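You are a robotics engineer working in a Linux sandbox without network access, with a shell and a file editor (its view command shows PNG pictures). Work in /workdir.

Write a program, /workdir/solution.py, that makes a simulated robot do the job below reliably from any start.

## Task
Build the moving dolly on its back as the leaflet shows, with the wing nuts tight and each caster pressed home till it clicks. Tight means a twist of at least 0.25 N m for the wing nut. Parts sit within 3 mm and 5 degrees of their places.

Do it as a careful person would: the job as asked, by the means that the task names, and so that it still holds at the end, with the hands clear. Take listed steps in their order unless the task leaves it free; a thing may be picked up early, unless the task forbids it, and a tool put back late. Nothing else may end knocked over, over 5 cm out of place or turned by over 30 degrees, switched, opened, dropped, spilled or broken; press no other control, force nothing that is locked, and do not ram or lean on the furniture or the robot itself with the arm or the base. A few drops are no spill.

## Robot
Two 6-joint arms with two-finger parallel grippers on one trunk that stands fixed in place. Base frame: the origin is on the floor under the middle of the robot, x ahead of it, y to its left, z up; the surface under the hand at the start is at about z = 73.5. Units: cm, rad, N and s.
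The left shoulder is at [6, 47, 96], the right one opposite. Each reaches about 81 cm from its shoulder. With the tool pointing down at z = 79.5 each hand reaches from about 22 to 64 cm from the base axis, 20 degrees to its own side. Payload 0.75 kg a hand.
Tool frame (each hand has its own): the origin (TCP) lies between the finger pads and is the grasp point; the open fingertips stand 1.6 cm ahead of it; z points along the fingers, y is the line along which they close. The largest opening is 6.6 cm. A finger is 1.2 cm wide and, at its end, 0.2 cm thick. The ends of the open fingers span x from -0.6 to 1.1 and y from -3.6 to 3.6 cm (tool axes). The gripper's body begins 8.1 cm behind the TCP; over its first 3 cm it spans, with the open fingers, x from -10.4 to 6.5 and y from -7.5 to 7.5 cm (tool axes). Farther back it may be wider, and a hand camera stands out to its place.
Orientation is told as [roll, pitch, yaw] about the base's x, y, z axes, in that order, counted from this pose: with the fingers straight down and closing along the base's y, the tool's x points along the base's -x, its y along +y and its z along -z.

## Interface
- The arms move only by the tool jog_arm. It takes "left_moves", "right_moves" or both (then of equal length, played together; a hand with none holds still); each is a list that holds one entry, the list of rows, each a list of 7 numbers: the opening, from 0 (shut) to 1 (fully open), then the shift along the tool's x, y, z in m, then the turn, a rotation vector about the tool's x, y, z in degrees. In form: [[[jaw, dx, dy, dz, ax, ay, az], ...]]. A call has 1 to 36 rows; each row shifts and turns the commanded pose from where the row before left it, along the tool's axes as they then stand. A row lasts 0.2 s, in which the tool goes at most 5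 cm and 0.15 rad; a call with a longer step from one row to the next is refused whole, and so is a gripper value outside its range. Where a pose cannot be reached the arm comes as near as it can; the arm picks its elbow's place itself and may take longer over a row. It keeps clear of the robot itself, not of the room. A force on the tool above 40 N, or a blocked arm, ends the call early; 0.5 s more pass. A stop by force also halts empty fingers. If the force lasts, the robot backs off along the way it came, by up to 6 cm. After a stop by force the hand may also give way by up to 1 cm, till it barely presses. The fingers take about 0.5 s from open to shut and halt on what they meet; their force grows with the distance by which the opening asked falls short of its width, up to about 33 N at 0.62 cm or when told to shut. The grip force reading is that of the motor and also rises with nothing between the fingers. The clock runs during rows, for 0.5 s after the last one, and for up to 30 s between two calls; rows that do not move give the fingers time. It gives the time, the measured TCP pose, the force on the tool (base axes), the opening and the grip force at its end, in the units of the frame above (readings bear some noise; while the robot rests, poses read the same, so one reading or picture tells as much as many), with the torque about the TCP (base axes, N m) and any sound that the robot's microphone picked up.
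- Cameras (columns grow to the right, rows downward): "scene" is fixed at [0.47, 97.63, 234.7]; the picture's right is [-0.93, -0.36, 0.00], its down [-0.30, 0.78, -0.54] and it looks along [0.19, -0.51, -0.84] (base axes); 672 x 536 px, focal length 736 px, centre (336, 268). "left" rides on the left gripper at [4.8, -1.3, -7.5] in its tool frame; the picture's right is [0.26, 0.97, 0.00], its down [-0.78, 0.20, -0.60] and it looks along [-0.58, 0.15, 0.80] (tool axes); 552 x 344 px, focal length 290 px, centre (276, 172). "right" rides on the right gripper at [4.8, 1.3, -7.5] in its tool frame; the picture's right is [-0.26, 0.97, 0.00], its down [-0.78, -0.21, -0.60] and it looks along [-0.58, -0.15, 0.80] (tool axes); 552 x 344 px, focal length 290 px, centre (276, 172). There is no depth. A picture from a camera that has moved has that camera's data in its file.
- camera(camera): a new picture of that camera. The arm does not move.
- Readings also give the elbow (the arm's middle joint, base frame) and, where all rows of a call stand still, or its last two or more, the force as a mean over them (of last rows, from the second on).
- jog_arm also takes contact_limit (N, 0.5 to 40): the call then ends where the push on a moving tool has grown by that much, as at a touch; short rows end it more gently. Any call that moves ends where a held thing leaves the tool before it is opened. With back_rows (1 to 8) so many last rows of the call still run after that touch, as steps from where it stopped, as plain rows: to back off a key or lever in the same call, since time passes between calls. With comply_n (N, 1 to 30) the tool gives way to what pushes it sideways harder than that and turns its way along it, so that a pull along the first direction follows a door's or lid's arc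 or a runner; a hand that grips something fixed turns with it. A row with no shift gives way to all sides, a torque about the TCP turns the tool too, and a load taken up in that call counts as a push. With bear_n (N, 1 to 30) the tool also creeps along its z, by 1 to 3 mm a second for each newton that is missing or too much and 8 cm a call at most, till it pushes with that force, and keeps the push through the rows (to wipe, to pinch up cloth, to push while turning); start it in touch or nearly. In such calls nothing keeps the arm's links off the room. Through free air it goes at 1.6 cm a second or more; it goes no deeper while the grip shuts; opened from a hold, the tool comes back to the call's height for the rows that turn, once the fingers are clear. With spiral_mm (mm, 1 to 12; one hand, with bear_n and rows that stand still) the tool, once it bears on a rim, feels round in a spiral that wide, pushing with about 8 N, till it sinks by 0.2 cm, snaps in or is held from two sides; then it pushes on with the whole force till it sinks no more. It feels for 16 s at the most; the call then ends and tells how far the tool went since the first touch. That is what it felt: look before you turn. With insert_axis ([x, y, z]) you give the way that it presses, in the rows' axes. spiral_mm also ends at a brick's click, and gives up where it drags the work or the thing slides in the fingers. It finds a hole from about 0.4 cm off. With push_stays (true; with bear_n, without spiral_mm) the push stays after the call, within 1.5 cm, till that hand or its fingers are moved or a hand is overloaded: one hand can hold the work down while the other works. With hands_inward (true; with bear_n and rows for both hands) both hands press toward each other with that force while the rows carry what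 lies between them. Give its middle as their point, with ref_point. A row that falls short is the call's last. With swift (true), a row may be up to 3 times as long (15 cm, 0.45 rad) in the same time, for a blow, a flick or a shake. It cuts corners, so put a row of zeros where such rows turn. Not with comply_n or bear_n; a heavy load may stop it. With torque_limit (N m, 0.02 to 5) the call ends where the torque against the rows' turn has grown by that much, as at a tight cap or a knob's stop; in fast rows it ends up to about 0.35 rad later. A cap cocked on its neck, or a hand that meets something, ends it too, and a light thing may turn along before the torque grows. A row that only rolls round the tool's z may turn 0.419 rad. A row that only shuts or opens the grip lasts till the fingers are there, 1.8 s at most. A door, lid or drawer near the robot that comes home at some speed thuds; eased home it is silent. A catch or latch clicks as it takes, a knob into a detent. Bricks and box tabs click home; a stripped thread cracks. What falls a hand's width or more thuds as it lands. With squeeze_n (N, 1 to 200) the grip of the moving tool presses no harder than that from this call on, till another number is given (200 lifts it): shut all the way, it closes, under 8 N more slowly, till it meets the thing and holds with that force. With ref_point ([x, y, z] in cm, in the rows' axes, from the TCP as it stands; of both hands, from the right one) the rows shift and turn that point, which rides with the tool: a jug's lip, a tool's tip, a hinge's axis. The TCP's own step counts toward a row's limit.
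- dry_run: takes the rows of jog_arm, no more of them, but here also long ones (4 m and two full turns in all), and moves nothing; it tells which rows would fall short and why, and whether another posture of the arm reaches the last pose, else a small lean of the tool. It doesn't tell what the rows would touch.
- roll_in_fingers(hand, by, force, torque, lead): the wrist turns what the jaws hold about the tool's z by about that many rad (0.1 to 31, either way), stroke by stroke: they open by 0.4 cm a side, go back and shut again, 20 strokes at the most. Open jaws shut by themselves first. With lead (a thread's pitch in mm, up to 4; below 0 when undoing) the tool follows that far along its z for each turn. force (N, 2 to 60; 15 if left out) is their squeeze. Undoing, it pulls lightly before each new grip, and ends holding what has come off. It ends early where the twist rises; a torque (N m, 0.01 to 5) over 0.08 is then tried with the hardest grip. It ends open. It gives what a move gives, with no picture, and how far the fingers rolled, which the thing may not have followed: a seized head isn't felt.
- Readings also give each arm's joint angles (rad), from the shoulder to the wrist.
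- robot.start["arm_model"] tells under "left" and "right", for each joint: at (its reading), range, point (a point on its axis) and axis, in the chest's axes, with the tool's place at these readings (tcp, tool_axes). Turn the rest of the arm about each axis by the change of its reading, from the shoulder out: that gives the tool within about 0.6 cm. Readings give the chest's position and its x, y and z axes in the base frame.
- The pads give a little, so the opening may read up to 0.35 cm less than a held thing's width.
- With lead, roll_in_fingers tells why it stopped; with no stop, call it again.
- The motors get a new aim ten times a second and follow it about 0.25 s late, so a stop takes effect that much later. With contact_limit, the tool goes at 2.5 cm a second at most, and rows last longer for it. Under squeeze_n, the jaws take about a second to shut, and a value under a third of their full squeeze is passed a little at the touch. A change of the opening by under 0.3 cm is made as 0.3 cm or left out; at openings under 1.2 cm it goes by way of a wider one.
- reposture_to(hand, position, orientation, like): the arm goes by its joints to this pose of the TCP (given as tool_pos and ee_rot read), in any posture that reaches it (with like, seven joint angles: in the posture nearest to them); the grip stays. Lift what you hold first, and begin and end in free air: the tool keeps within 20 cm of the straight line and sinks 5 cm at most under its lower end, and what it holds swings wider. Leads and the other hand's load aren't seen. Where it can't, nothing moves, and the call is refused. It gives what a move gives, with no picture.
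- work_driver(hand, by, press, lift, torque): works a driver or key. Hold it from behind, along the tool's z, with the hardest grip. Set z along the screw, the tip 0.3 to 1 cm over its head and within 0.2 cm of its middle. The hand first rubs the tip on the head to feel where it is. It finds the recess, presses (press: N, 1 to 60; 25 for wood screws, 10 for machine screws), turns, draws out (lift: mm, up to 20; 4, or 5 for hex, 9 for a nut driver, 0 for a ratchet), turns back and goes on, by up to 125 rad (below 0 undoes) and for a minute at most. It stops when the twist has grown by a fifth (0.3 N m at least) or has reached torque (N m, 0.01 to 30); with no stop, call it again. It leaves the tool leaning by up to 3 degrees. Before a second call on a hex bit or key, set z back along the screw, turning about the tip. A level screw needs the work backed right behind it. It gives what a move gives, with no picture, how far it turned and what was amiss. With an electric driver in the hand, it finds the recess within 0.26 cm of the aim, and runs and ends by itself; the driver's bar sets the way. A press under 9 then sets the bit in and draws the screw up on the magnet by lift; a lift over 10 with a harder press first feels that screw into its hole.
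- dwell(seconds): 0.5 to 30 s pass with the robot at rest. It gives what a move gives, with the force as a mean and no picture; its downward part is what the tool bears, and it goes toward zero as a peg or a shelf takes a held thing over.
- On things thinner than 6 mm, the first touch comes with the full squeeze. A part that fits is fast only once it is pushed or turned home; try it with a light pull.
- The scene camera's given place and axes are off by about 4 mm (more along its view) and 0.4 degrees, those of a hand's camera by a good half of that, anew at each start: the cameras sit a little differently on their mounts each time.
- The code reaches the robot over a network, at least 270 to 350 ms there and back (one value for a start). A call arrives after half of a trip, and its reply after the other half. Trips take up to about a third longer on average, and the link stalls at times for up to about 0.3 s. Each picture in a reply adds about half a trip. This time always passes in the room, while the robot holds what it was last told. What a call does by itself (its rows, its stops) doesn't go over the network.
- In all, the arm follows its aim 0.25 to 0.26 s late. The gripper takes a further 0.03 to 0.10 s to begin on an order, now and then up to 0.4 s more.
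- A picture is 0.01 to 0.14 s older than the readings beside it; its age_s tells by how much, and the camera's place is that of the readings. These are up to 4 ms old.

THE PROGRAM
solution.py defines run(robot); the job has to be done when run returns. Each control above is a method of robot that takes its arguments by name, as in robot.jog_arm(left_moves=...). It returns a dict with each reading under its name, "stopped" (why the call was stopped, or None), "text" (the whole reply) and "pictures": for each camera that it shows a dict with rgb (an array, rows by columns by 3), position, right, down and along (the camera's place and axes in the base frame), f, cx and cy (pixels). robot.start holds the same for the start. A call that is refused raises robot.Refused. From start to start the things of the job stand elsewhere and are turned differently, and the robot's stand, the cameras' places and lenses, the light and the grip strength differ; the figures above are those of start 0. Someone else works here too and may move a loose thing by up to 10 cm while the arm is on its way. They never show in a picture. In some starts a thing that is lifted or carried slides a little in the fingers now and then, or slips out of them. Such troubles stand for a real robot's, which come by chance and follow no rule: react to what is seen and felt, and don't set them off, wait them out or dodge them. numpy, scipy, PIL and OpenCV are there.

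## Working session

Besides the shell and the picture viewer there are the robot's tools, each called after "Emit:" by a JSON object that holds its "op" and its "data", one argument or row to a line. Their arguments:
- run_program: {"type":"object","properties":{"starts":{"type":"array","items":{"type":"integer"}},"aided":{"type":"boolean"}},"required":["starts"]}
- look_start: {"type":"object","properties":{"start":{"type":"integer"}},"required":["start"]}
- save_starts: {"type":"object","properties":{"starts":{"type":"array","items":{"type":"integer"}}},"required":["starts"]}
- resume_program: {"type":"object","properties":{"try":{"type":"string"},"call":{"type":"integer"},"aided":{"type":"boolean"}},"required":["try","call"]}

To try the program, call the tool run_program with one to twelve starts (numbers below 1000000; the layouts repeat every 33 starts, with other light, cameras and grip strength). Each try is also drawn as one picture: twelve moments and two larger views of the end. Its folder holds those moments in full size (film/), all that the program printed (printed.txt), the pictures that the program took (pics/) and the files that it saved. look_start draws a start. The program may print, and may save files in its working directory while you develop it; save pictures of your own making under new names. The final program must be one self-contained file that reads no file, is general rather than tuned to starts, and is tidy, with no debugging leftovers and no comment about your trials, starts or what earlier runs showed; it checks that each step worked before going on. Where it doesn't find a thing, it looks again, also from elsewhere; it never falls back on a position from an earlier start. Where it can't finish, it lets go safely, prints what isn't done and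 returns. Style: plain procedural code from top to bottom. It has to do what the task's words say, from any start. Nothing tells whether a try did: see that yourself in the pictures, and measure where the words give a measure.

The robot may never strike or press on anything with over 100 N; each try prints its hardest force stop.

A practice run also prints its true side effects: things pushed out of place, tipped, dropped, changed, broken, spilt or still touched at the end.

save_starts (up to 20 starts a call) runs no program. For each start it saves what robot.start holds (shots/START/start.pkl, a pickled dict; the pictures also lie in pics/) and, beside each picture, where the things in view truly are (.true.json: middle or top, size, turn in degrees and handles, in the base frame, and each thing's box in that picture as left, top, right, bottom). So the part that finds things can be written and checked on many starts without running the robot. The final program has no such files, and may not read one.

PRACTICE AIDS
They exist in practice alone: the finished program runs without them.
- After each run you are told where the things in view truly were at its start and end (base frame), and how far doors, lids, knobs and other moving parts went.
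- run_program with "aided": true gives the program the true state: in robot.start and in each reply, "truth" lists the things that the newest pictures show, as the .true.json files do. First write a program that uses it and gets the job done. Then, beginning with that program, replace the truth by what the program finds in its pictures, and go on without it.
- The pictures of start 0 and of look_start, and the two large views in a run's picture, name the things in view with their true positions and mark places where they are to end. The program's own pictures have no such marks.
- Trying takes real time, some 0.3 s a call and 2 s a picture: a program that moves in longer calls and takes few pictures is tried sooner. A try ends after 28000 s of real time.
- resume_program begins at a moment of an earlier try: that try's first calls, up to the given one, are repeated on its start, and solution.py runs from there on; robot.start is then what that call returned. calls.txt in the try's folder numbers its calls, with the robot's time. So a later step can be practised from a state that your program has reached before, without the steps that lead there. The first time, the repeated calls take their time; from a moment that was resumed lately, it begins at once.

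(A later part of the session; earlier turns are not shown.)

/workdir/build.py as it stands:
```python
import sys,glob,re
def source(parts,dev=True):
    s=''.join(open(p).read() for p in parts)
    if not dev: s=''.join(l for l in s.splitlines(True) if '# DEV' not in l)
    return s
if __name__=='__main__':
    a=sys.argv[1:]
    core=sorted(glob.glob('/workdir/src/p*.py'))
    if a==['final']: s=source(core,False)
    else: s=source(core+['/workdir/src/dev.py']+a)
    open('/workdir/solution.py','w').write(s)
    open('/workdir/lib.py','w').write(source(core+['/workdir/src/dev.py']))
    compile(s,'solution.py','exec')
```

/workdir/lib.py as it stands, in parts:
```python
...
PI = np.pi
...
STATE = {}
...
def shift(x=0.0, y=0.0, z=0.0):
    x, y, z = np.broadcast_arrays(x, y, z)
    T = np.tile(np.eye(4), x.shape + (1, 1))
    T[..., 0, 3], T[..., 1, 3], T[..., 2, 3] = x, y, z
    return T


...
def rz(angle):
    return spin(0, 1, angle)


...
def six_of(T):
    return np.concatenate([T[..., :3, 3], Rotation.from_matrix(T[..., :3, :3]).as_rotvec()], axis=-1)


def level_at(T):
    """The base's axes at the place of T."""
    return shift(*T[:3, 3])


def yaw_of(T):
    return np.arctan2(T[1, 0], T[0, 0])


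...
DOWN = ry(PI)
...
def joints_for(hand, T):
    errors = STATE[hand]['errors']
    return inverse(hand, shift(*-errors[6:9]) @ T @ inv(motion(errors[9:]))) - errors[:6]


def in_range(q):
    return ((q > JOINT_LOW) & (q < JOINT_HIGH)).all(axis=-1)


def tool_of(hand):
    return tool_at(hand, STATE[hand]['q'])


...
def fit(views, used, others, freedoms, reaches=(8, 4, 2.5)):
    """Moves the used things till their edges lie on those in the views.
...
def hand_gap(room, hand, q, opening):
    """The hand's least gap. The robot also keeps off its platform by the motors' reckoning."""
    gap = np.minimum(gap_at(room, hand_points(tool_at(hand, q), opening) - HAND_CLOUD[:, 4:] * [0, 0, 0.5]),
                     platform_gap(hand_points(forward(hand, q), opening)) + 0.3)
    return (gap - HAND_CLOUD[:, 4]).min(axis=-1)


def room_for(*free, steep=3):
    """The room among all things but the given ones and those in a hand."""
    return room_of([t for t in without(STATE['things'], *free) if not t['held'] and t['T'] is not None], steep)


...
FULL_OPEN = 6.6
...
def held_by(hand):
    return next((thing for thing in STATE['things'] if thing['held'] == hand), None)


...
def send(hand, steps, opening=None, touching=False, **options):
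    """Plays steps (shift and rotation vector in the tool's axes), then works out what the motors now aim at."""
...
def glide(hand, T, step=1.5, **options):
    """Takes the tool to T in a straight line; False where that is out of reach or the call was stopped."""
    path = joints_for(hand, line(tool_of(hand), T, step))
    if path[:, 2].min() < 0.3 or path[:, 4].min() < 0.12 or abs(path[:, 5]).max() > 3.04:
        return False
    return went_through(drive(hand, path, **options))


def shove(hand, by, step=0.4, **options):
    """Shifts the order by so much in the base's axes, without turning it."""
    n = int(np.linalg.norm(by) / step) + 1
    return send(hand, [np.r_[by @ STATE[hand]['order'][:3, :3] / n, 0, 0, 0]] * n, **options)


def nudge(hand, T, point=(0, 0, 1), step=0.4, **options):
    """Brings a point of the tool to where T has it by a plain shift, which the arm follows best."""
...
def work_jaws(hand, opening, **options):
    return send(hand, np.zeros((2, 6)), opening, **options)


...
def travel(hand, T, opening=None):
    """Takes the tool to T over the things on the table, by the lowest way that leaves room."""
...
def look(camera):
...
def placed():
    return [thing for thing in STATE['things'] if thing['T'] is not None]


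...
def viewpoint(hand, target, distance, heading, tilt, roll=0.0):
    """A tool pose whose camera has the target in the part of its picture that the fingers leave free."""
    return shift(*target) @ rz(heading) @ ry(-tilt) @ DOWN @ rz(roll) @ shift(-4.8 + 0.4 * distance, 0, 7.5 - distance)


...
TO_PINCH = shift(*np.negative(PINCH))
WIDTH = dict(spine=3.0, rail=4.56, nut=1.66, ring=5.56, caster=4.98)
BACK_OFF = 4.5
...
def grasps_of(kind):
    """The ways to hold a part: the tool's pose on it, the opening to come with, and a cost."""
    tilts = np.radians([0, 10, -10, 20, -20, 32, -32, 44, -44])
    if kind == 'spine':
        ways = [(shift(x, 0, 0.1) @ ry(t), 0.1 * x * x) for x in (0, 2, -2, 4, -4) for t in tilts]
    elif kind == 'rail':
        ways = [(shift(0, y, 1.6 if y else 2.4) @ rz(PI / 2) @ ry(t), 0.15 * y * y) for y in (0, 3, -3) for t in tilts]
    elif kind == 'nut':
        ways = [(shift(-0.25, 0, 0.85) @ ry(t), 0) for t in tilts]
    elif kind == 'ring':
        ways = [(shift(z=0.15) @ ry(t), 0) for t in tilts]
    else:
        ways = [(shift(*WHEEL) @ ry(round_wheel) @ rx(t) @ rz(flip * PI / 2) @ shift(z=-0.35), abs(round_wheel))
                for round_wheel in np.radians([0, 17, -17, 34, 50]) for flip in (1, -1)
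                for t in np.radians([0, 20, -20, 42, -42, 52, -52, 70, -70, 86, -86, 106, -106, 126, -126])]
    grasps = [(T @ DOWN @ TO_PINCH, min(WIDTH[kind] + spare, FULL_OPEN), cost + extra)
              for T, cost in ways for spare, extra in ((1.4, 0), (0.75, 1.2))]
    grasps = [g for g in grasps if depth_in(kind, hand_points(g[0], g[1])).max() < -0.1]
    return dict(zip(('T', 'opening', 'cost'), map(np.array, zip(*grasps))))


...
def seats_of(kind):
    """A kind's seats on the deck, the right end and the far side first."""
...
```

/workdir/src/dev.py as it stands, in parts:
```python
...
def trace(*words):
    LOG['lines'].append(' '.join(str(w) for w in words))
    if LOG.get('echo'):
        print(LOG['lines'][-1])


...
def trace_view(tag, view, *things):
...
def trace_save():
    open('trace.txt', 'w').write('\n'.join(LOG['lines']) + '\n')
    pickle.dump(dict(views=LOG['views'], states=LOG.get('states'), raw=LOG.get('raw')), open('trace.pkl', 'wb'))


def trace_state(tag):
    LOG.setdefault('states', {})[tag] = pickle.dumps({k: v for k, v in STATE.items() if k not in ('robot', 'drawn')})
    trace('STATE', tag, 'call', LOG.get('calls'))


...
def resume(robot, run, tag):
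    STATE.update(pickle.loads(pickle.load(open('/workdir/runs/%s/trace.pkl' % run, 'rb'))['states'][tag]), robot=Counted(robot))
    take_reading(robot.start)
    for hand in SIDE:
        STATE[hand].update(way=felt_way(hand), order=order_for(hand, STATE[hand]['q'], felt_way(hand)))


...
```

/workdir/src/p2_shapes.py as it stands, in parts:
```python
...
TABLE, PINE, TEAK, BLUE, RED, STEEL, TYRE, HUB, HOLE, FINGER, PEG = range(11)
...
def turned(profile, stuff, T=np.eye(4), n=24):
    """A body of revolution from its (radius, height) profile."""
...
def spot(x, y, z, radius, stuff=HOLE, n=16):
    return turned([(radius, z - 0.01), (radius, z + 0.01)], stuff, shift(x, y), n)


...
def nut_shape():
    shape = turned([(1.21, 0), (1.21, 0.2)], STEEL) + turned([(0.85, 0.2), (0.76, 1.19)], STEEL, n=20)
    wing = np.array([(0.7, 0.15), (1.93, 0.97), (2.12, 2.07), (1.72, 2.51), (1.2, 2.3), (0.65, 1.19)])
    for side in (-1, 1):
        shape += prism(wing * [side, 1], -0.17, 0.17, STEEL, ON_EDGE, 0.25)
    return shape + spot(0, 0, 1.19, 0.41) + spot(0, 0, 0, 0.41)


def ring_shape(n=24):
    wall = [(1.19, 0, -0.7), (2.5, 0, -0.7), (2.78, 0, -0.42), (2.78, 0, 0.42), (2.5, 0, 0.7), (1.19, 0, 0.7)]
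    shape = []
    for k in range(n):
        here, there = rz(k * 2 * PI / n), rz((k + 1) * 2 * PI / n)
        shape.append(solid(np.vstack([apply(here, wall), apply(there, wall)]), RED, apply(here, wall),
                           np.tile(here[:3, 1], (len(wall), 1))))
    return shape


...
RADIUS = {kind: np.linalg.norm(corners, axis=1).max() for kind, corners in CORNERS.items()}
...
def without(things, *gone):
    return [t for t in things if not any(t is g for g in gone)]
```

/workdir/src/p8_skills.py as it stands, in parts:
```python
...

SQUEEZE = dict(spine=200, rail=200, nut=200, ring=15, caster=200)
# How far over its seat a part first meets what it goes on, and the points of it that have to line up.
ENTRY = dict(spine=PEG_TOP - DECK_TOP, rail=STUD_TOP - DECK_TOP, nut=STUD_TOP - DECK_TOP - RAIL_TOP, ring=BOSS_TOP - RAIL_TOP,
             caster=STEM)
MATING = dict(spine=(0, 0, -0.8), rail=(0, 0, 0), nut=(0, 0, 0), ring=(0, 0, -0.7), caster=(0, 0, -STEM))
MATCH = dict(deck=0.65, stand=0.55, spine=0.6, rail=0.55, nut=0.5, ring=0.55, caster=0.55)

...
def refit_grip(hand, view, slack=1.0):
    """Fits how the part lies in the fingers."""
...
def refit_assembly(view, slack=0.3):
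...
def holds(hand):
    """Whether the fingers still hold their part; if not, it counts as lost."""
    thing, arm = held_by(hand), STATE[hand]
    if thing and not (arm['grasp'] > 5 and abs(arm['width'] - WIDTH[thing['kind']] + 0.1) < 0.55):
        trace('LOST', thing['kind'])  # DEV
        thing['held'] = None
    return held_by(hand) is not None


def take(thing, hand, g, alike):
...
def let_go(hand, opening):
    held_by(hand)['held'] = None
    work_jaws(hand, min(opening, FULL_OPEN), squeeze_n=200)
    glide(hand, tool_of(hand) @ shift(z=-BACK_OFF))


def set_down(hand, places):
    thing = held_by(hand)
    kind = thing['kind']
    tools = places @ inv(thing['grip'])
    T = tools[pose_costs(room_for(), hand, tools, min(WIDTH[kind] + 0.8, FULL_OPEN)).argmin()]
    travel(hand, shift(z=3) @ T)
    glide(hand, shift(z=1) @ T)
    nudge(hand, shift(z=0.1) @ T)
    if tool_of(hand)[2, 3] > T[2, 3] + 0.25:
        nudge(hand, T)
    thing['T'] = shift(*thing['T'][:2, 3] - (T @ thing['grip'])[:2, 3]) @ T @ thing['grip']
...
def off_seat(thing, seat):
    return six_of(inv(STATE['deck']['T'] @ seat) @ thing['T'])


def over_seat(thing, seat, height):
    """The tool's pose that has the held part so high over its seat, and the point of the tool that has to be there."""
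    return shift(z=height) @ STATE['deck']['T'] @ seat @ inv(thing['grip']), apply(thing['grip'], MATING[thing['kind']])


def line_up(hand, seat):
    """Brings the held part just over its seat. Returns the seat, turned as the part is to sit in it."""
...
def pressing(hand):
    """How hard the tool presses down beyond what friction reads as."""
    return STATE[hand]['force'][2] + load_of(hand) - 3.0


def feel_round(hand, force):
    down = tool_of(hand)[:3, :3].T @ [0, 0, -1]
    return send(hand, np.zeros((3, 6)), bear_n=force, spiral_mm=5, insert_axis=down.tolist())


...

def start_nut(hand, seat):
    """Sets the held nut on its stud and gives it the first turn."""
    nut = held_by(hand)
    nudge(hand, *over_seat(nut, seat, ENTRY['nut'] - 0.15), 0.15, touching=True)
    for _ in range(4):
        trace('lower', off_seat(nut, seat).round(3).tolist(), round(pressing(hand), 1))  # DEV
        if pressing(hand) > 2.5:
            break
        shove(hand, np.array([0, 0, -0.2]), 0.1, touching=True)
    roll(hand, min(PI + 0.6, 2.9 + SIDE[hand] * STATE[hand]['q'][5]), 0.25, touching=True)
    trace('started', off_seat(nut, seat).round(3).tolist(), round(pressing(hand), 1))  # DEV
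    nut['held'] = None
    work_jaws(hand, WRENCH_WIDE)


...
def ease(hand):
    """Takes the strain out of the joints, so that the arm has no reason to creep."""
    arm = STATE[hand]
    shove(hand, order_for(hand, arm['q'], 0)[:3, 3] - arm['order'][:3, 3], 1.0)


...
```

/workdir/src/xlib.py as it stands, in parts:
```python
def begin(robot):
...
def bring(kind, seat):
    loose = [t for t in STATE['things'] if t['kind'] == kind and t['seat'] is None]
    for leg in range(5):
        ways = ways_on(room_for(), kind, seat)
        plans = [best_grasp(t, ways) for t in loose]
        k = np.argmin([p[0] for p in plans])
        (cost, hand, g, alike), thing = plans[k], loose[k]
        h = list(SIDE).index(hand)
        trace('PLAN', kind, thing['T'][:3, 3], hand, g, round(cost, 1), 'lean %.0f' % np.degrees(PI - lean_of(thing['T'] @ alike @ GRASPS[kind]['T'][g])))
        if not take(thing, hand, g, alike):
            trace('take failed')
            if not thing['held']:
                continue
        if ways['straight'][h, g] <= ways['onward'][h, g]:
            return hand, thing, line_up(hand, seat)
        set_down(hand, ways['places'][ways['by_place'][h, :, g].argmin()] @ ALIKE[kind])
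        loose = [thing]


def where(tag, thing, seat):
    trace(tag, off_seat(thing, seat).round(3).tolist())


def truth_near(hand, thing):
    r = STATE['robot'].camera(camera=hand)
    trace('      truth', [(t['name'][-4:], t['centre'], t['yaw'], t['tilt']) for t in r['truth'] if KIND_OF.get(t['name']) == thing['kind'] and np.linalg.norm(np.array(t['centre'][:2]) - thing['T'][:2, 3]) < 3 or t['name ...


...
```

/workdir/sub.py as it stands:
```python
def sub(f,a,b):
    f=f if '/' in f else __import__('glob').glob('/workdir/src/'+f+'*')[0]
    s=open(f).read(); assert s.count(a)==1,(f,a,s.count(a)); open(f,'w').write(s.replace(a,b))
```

View /workdir/v/a.png

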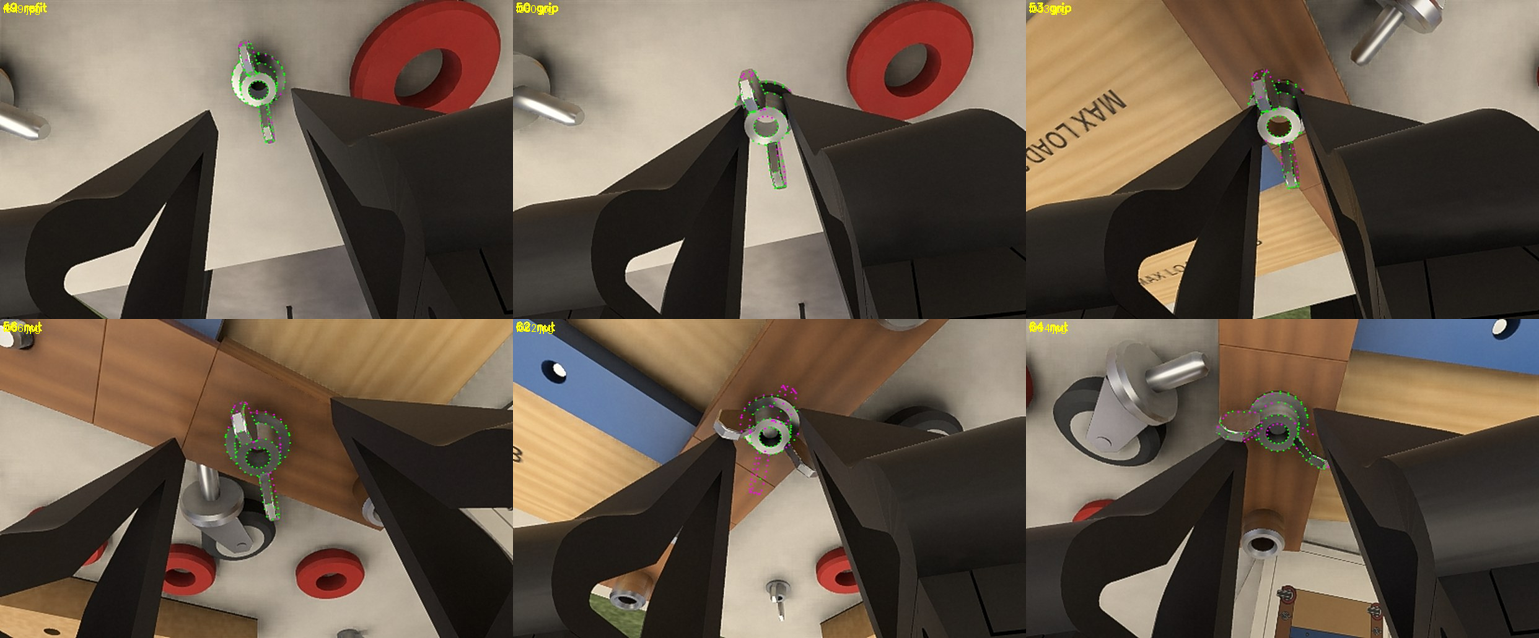

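```bash
cd /workdir && python - <<'E'
from sub import sub
sub('p2','''    shape = turned([(1.21, 0), (1.21, 0.2)], STEEL) + turned([(0.85, 0.2), (0.76, 1.19)], STEEL, n=20)
    wing = np.array([(0.7, 0.15), (1.93, 0.97), (2.12, 2.07), (1.72, 2.51), (1.2, 2.3), (0.65, 1.19)])''','''    shape = turned([(1.22, 0), (1.22, 0.19)], STEEL) + turned([(0.86, 0.19), (0.77, 1.2)], STEEL, n=20)
    wing = np.array([(0.75, 0.1), (2.09, 1.19), (2.12, 2.17), (1.72, 2.52), (1.21, 2.31), (0.69, 1.2)])''')
sub('p2','spot(0, 0, 1.19, 0.41) + spot(0, 0, 0, 0.41)','spot(0, 0, 1.2, 0.43) + spot(0, 0, 0, 0.43)')
sub('p2','[(1.19, 0, -0.7), (2.5, 0, -0.7), (2.78, 0, -0.42), (2.78, 0, 0.42), (2.5, 0, 0.7), (1.19, 0, 0.7)]','[(1.26, 0, -0.7), (2.55, 0, -0.7), (2.8, 0, -0.37), (2.8, 0, 0.37), (2.55, 0, 0.7), (1.26, 0, 0.7)]')
sub('p7','rail=4.56, nut=1.66, ring=5.56','rail=4.58, nut=1.66, ring=5.6')
sub('p7','shift(0, y, 1.6 if y else 2.4)','shift(0, y, 1.7 if y else 2.45)')
sub('p8','ring=15,','ring=4,')
sub('p8',"if thing and not (arm['grasp'] > 5 and abs(arm['width'] - WIDTH[thing['kind']] + 0.1) < 0.55):","if thing and not (arm['grasp'] > 1.5 and abs(arm['width'] - WIDTH[thing['kind']] + 0.1) < 0.55):")
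sub('p8','''    work_jaws(hand, min(opening, FULL_OPEN), squeeze_n=200)
    glide(hand, tool_of(hand) @ shift(z=-BACK_OFF))
''','''    work_jaws(hand, min(opening, FULL_OPEN), squeeze_n=200)
    glide(hand, tool_of(hand) @ shift(z=-BACK_OFF))


def stand_back(hand, point):
    """Raises the empty hand to where its camera has the point well in view."""
    T = tool_of(hand)
    poses = np.array([viewpoint(hand, point, distance, yaw_of(T @ DOWN) + turn, tilt, 0) for distance in (18, 22)
                      for turn in np.arange(-6, 7) * 0.4 for tilt in (0, 0.25, -0.25, -0.5)])
    q = joints_for(hand, poses)
    cost = abs(q - STATE[hand]['q']) @ [2, 2, 1, 1, 1, 0.6] + 100 * ~in_range(q)
    cost += 100 * (hand_gap(room_for(steep=1), hand, q, FULL_OPEN) < 2)
    return travel(hand, poses[cost.argmin()], FULL_OPEN)
''')
s=open('src/p8_skills.py').read()
a=s.index('def feel_round'); b=s.index('def start_nut')
s=s[:a]+'''def feel_round(hand, force=6):
    down = tool_of(hand)[:3, :3].T @ [0, 0, -1]
    return send(hand, np.zeros((3, 6)), bear_n=force, spiral_mm=5, insert_axis=down.tolist())


def wiggle(hand):
    """Circles and twists the held part a little, to free it where it binds."""
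    order, angles = STATE[hand]['order'], np.arange(17) * PI / 4
    size = np.sin(np.linspace(0, PI, 17)) ** 0.5
    poses = shift(0.2 * size * np.cos(angles), 0.2 * size * np.sin(angles)) @ level_at(order) @ rz(0.035 * size * np.sin(1.5 * angles))
    poses = poses @ inv(level_at(order)) @ order
    return send(hand, six_of(inv(poses[:-1]) @ poses[1:]), touching=True)


def lower_in(hand, seat):
    """Lowers the held part onto its pins, feeling for them where it rests on their ends. Returns how high it stays."""
    thing = held_by(hand)
    entry, home = ENTRY[thing['kind']], HOME[thing['kind']]
    nudge(hand, *over_seat(thing, seat, entry - 0.4), 0.2, touching=True)
    remedies = [feel_round, wiggle]
    for _ in range(12):
        height = off_seat(thing, seat)[2]
        trace('lower', off_seat(thing, seat).round(3).tolist(), round(pressing(hand), 1))  # DEV
        if height < home or not holds(hand):
            break
        if pressing(hand) < 4:
            shove(hand, np.array([0, 0, -min(height, 0.35 if height > entry - 0.5 else 0.9)]), 0.3, touching=True)
        elif remedies:
            remedies.pop(0 if height > entry - 0.45 else -1)(hand)
        else:
            break
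    return off_seat(thing, seat)[2]


def inspect(hand, thing, seat):
    """Looks how a part that was let go sits, and counts it to the assembly if it is home."""
    released = thing['T']
    thing['T'] = STATE['deck']['T'] @ seat
    stand_back(hand, thing['T'][:3, 3])
    view = look(hand)
    if not refit_assembly(view, 0.3):
        refit_assembly(view, 1.2)
    trials = [dict(thing, T=STATE['deck']['T'] @ seat), dict(thing, T=released)]
    for trial, spread in zip(trials, ([0.1, 0.1, 0.1, 0.01, 0.01, 0.1 / RADIUS[thing['kind']] + 0.2 * (thing['kind'] == 'caster')],
                                      [0.4, 0.4, 0.5, 0.08, 0.08, 0.1])):
        fit([view], [trial], without(placed(), thing), [([trial], level_at(trial['T']), spread)], (int(50 * spread[0]) + 4, 6, 3, 2.5))
        trace_view('inspect', view, trial)  # DEV
        trace('inspect', off_seat(trial, seat).round(3).tolist())  # DEV
    thing['T'] = max(trials, key=lambda t: t['match'])['T']


'''+s[b:]
s=s.replace("MATCH = dict(","HOME = dict(spine=0.3, rail=0.4, ring=0.3, caster=1.1)\nMATCH = dict(")
open('src/p8_skills.py','w').write(s)
E
cat > src/x7.py <<'E'


def run(robot):
    try:
        if robot.start['time'] > 1:
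            resume(robot, '016_start3', 'nut0')
            for t in STATE['things']:
                if t['seat'] is not None:
                    t['seat'] = shift(z=0.19 if t['kind'] == 'nut' else 0.06) @ t['seat']
                    t['T'] = STATE['deck']['T'] @ t['seat']
            kinds = ('ring', 'caster')
        else:
            begin(robot)
            kinds = ('spine', 'rail', 'ring', 'caster')
        for kind in kinds:
            for n, seat0 in enumerate(seats_of(kind)):
                hand, thing, seat = bring(kind, seat0)
                trace_state('%s%d lined' % (kind, n))
                for attempt in range(3):
                    if lower_in(hand, seat) < max(ENTRY[kind] - 1.2, 0.7):
                        break
                    trace('RETRY')
                    glide(hand, over_seat(thing, seat, ENTRY[kind] + 2)[0])
                    seat = line_up(hand, seat0)
                if kind == 'caster':
                    trace_state('caster%d in' % n)
                    refit_grip(hand, look(hand))
                    truth_near(hand, thing)
                    for k in range(8):
                        r = shove(hand, np.array([0, 0, -0.4]), 0.2, touching=True)
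                        where('press', thing, seat)
                        if pressing(hand) > 27 or 'click' in r['text']:
                            break
                    refit_grip(hand, look(hand))
                    truth_near(hand, thing)
                    ease(hand)
                let_go(hand, WIDTH[kind] + 1.0)
                inspect(hand, thing, seat)
                truth_near(hand, thing)
                where('RESULT', thing, seat)
                if abs(off_seat(thing, seat)[:3]).max() > 0.5 and kind != 'caster':
                    return
                thing.update(seat=seat, T=STATE['deck']['T'] @ seat)
                trace_state('%s%d' % (kind, n))
    finally:
        trace_save()
E
python - <<'E'
from sub import sub
sub('./src/xlib.py',"        if not take(thing, hand, g, alike):","        assert cost < 1e3\n        if not take(thing, hand, g, alike):")
E
python build.py src/xlib.py src/x7.py && time timeout 550 python mock.py 3 2>&1 | tail -5; grep  '^RESULT\|^PLAN\|^RETRY' /tmp/mock/trace.txt | cut -c1-150
```

```text
calls 153 pics 69 time 313.1999999999961
PLAN spine [28.   5.4 74.3] left 2 1.0 lean 10
RESULT [-0.256, -0.302, 0.022, -0.002, -0.002, 0.001]
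PLAN rail [53.8 50.1 73.5] left 0 5.7 lean 0
PLAN rail [29.49 -2.14 73.55] right 0 0.3 lean 0
RESULT [-0.005, 0.016, -0.016, -0.004, -0.002, 0.0]
PLAN rail [47.2 30.4 73.5] left 0 0.3 lean 0
RESULT [-0.24, -0.36, 0.323, -0.006, 0.006, -0.001]
PLAN ring [ 51.8 -29.2  74.2] right 4 1.0 lean 10
RESULT [0.404, -0.0, -0.093, 0.001, 0.008, 0.003]
PLAN ring [ 60.9 -49.6  74.2] right 0 0.4 lean 0
RESULT [0.37, 0.116, 0.042, -0.004, 0.008, 0.003]
PLAN ring [ 42.9 -28.9  74.2] right 0 6.4 lean 0
PLAN ring [29.52 -1.9  74.27] left 4 0.5 lean 10
RESULT [-0.208, -0.523, -0.188, 0.001, -0.002, 0.023]
real	0m28.225s
user	0m39.390s
sys	0m2.804s
```

Emit:
{"op": "resume_program", "data": {
  "try": "016_start3",
  "call": 193,
  "aided": true
}}

```text
start 3: the program crashed; ended at 834 s after 275 calls; force stops 1, the hardest at 40 N; side effects: none; picture: runs/017_start3/film.png
truly, at the start (base frame, cm): dolly deck middle [47.0, 3.0, 76.1], turned -90.0 degrees; dolly spine middle [28.0, 5.4, 74.3], turned -85.0 degrees; dolly rail middle [47.2, 30.4, 75.7], turned 98.0 degrees; dolly rail middle [53.8, 50.1, 75.7], turned -132.0 degrees; bumper ring middle [60.9, -49.6, 74.2], turned -67.0 degrees; bumper ring middle [42.9, -28.9, 74.2], turned -96.0 degrees; bumper ring middle [51.8, -29.2, 74.2], turned -90.0 degrees; bumper ring middle [63.2, -24.6, 74.2], turned -29.0 degrees; wing nut middle [28.8, -22.1, 74.7], turned 13.0 degrees; stem caster middle [29.9, -47.4, 75.1], turned 169.0 degrees; stem caster middle [41.2, -44.4, 75.2], turned -129.0 degrees; wing nut middle [54.2, -48.0, 74.7], turned -93.0 degrees; stem caster middle [52.6, -20.5, 75.1], turned 27.0 degrees; wing nut middle [72.3, -33.9, 74.7], turned 62.0 degrees; stem caster middle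 [58.6, -37.0, 78.6], turned 90.0 degrees; caster stand middle [47.5, -38.0, 75.2], turned -90.0 degrees
truly, at the end (base frame, cm): dolly deck middle [47.0, 3.0, 76.1], turned -90.0 degrees; dolly spine middle [47.0, 3.0, 76.1], turned 90.0 degrees; dolly rail middle [47.2, 19.5, 77.5], turned -90.0 degrees; bumper ring middle [57.4, 19.4, 78.8], turned 58.0 degrees; bumper ring middle [57.1, -13.7, 78.8], turned 28.0 degrees; bumper ring middle [36.8, 19.6, 78.8], turned -169.0 degrees; wing nut middle [28.8, -22.1, 74.7], turned 13.0 degrees; stem caster middle [56.8, 20.2, 81.4], turned 132.0 degrees; wing nut middle [36.2, -26.4, 74.7], turned -129.0 degrees; stem caster middle [41.2, -44.4, 75.2], turned -129.0 degrees; wing nut middle [72.3, -33.9, 74.7], turned 62.0 degrees; stem caster middle [56.4, -13.1, 81.4], turned 147.0 degrees; leaflet middle [76.6, 5.3, 86.8], turned -103.0 degrees; caster stand middle [47.5, -38.0, 75.2], turned -90.0 degrees
Traceback (most recent call last):
  File "solution.py", line 1483, in run
    hand, thing, seat = bring(kind, seat0)
                        ~~~~~^^^^^^^^^^^^^
  File "solution.py", line 1412, in bring
    assert cost < 1e3
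           ^^^^^^^^^^
AssertionError
```

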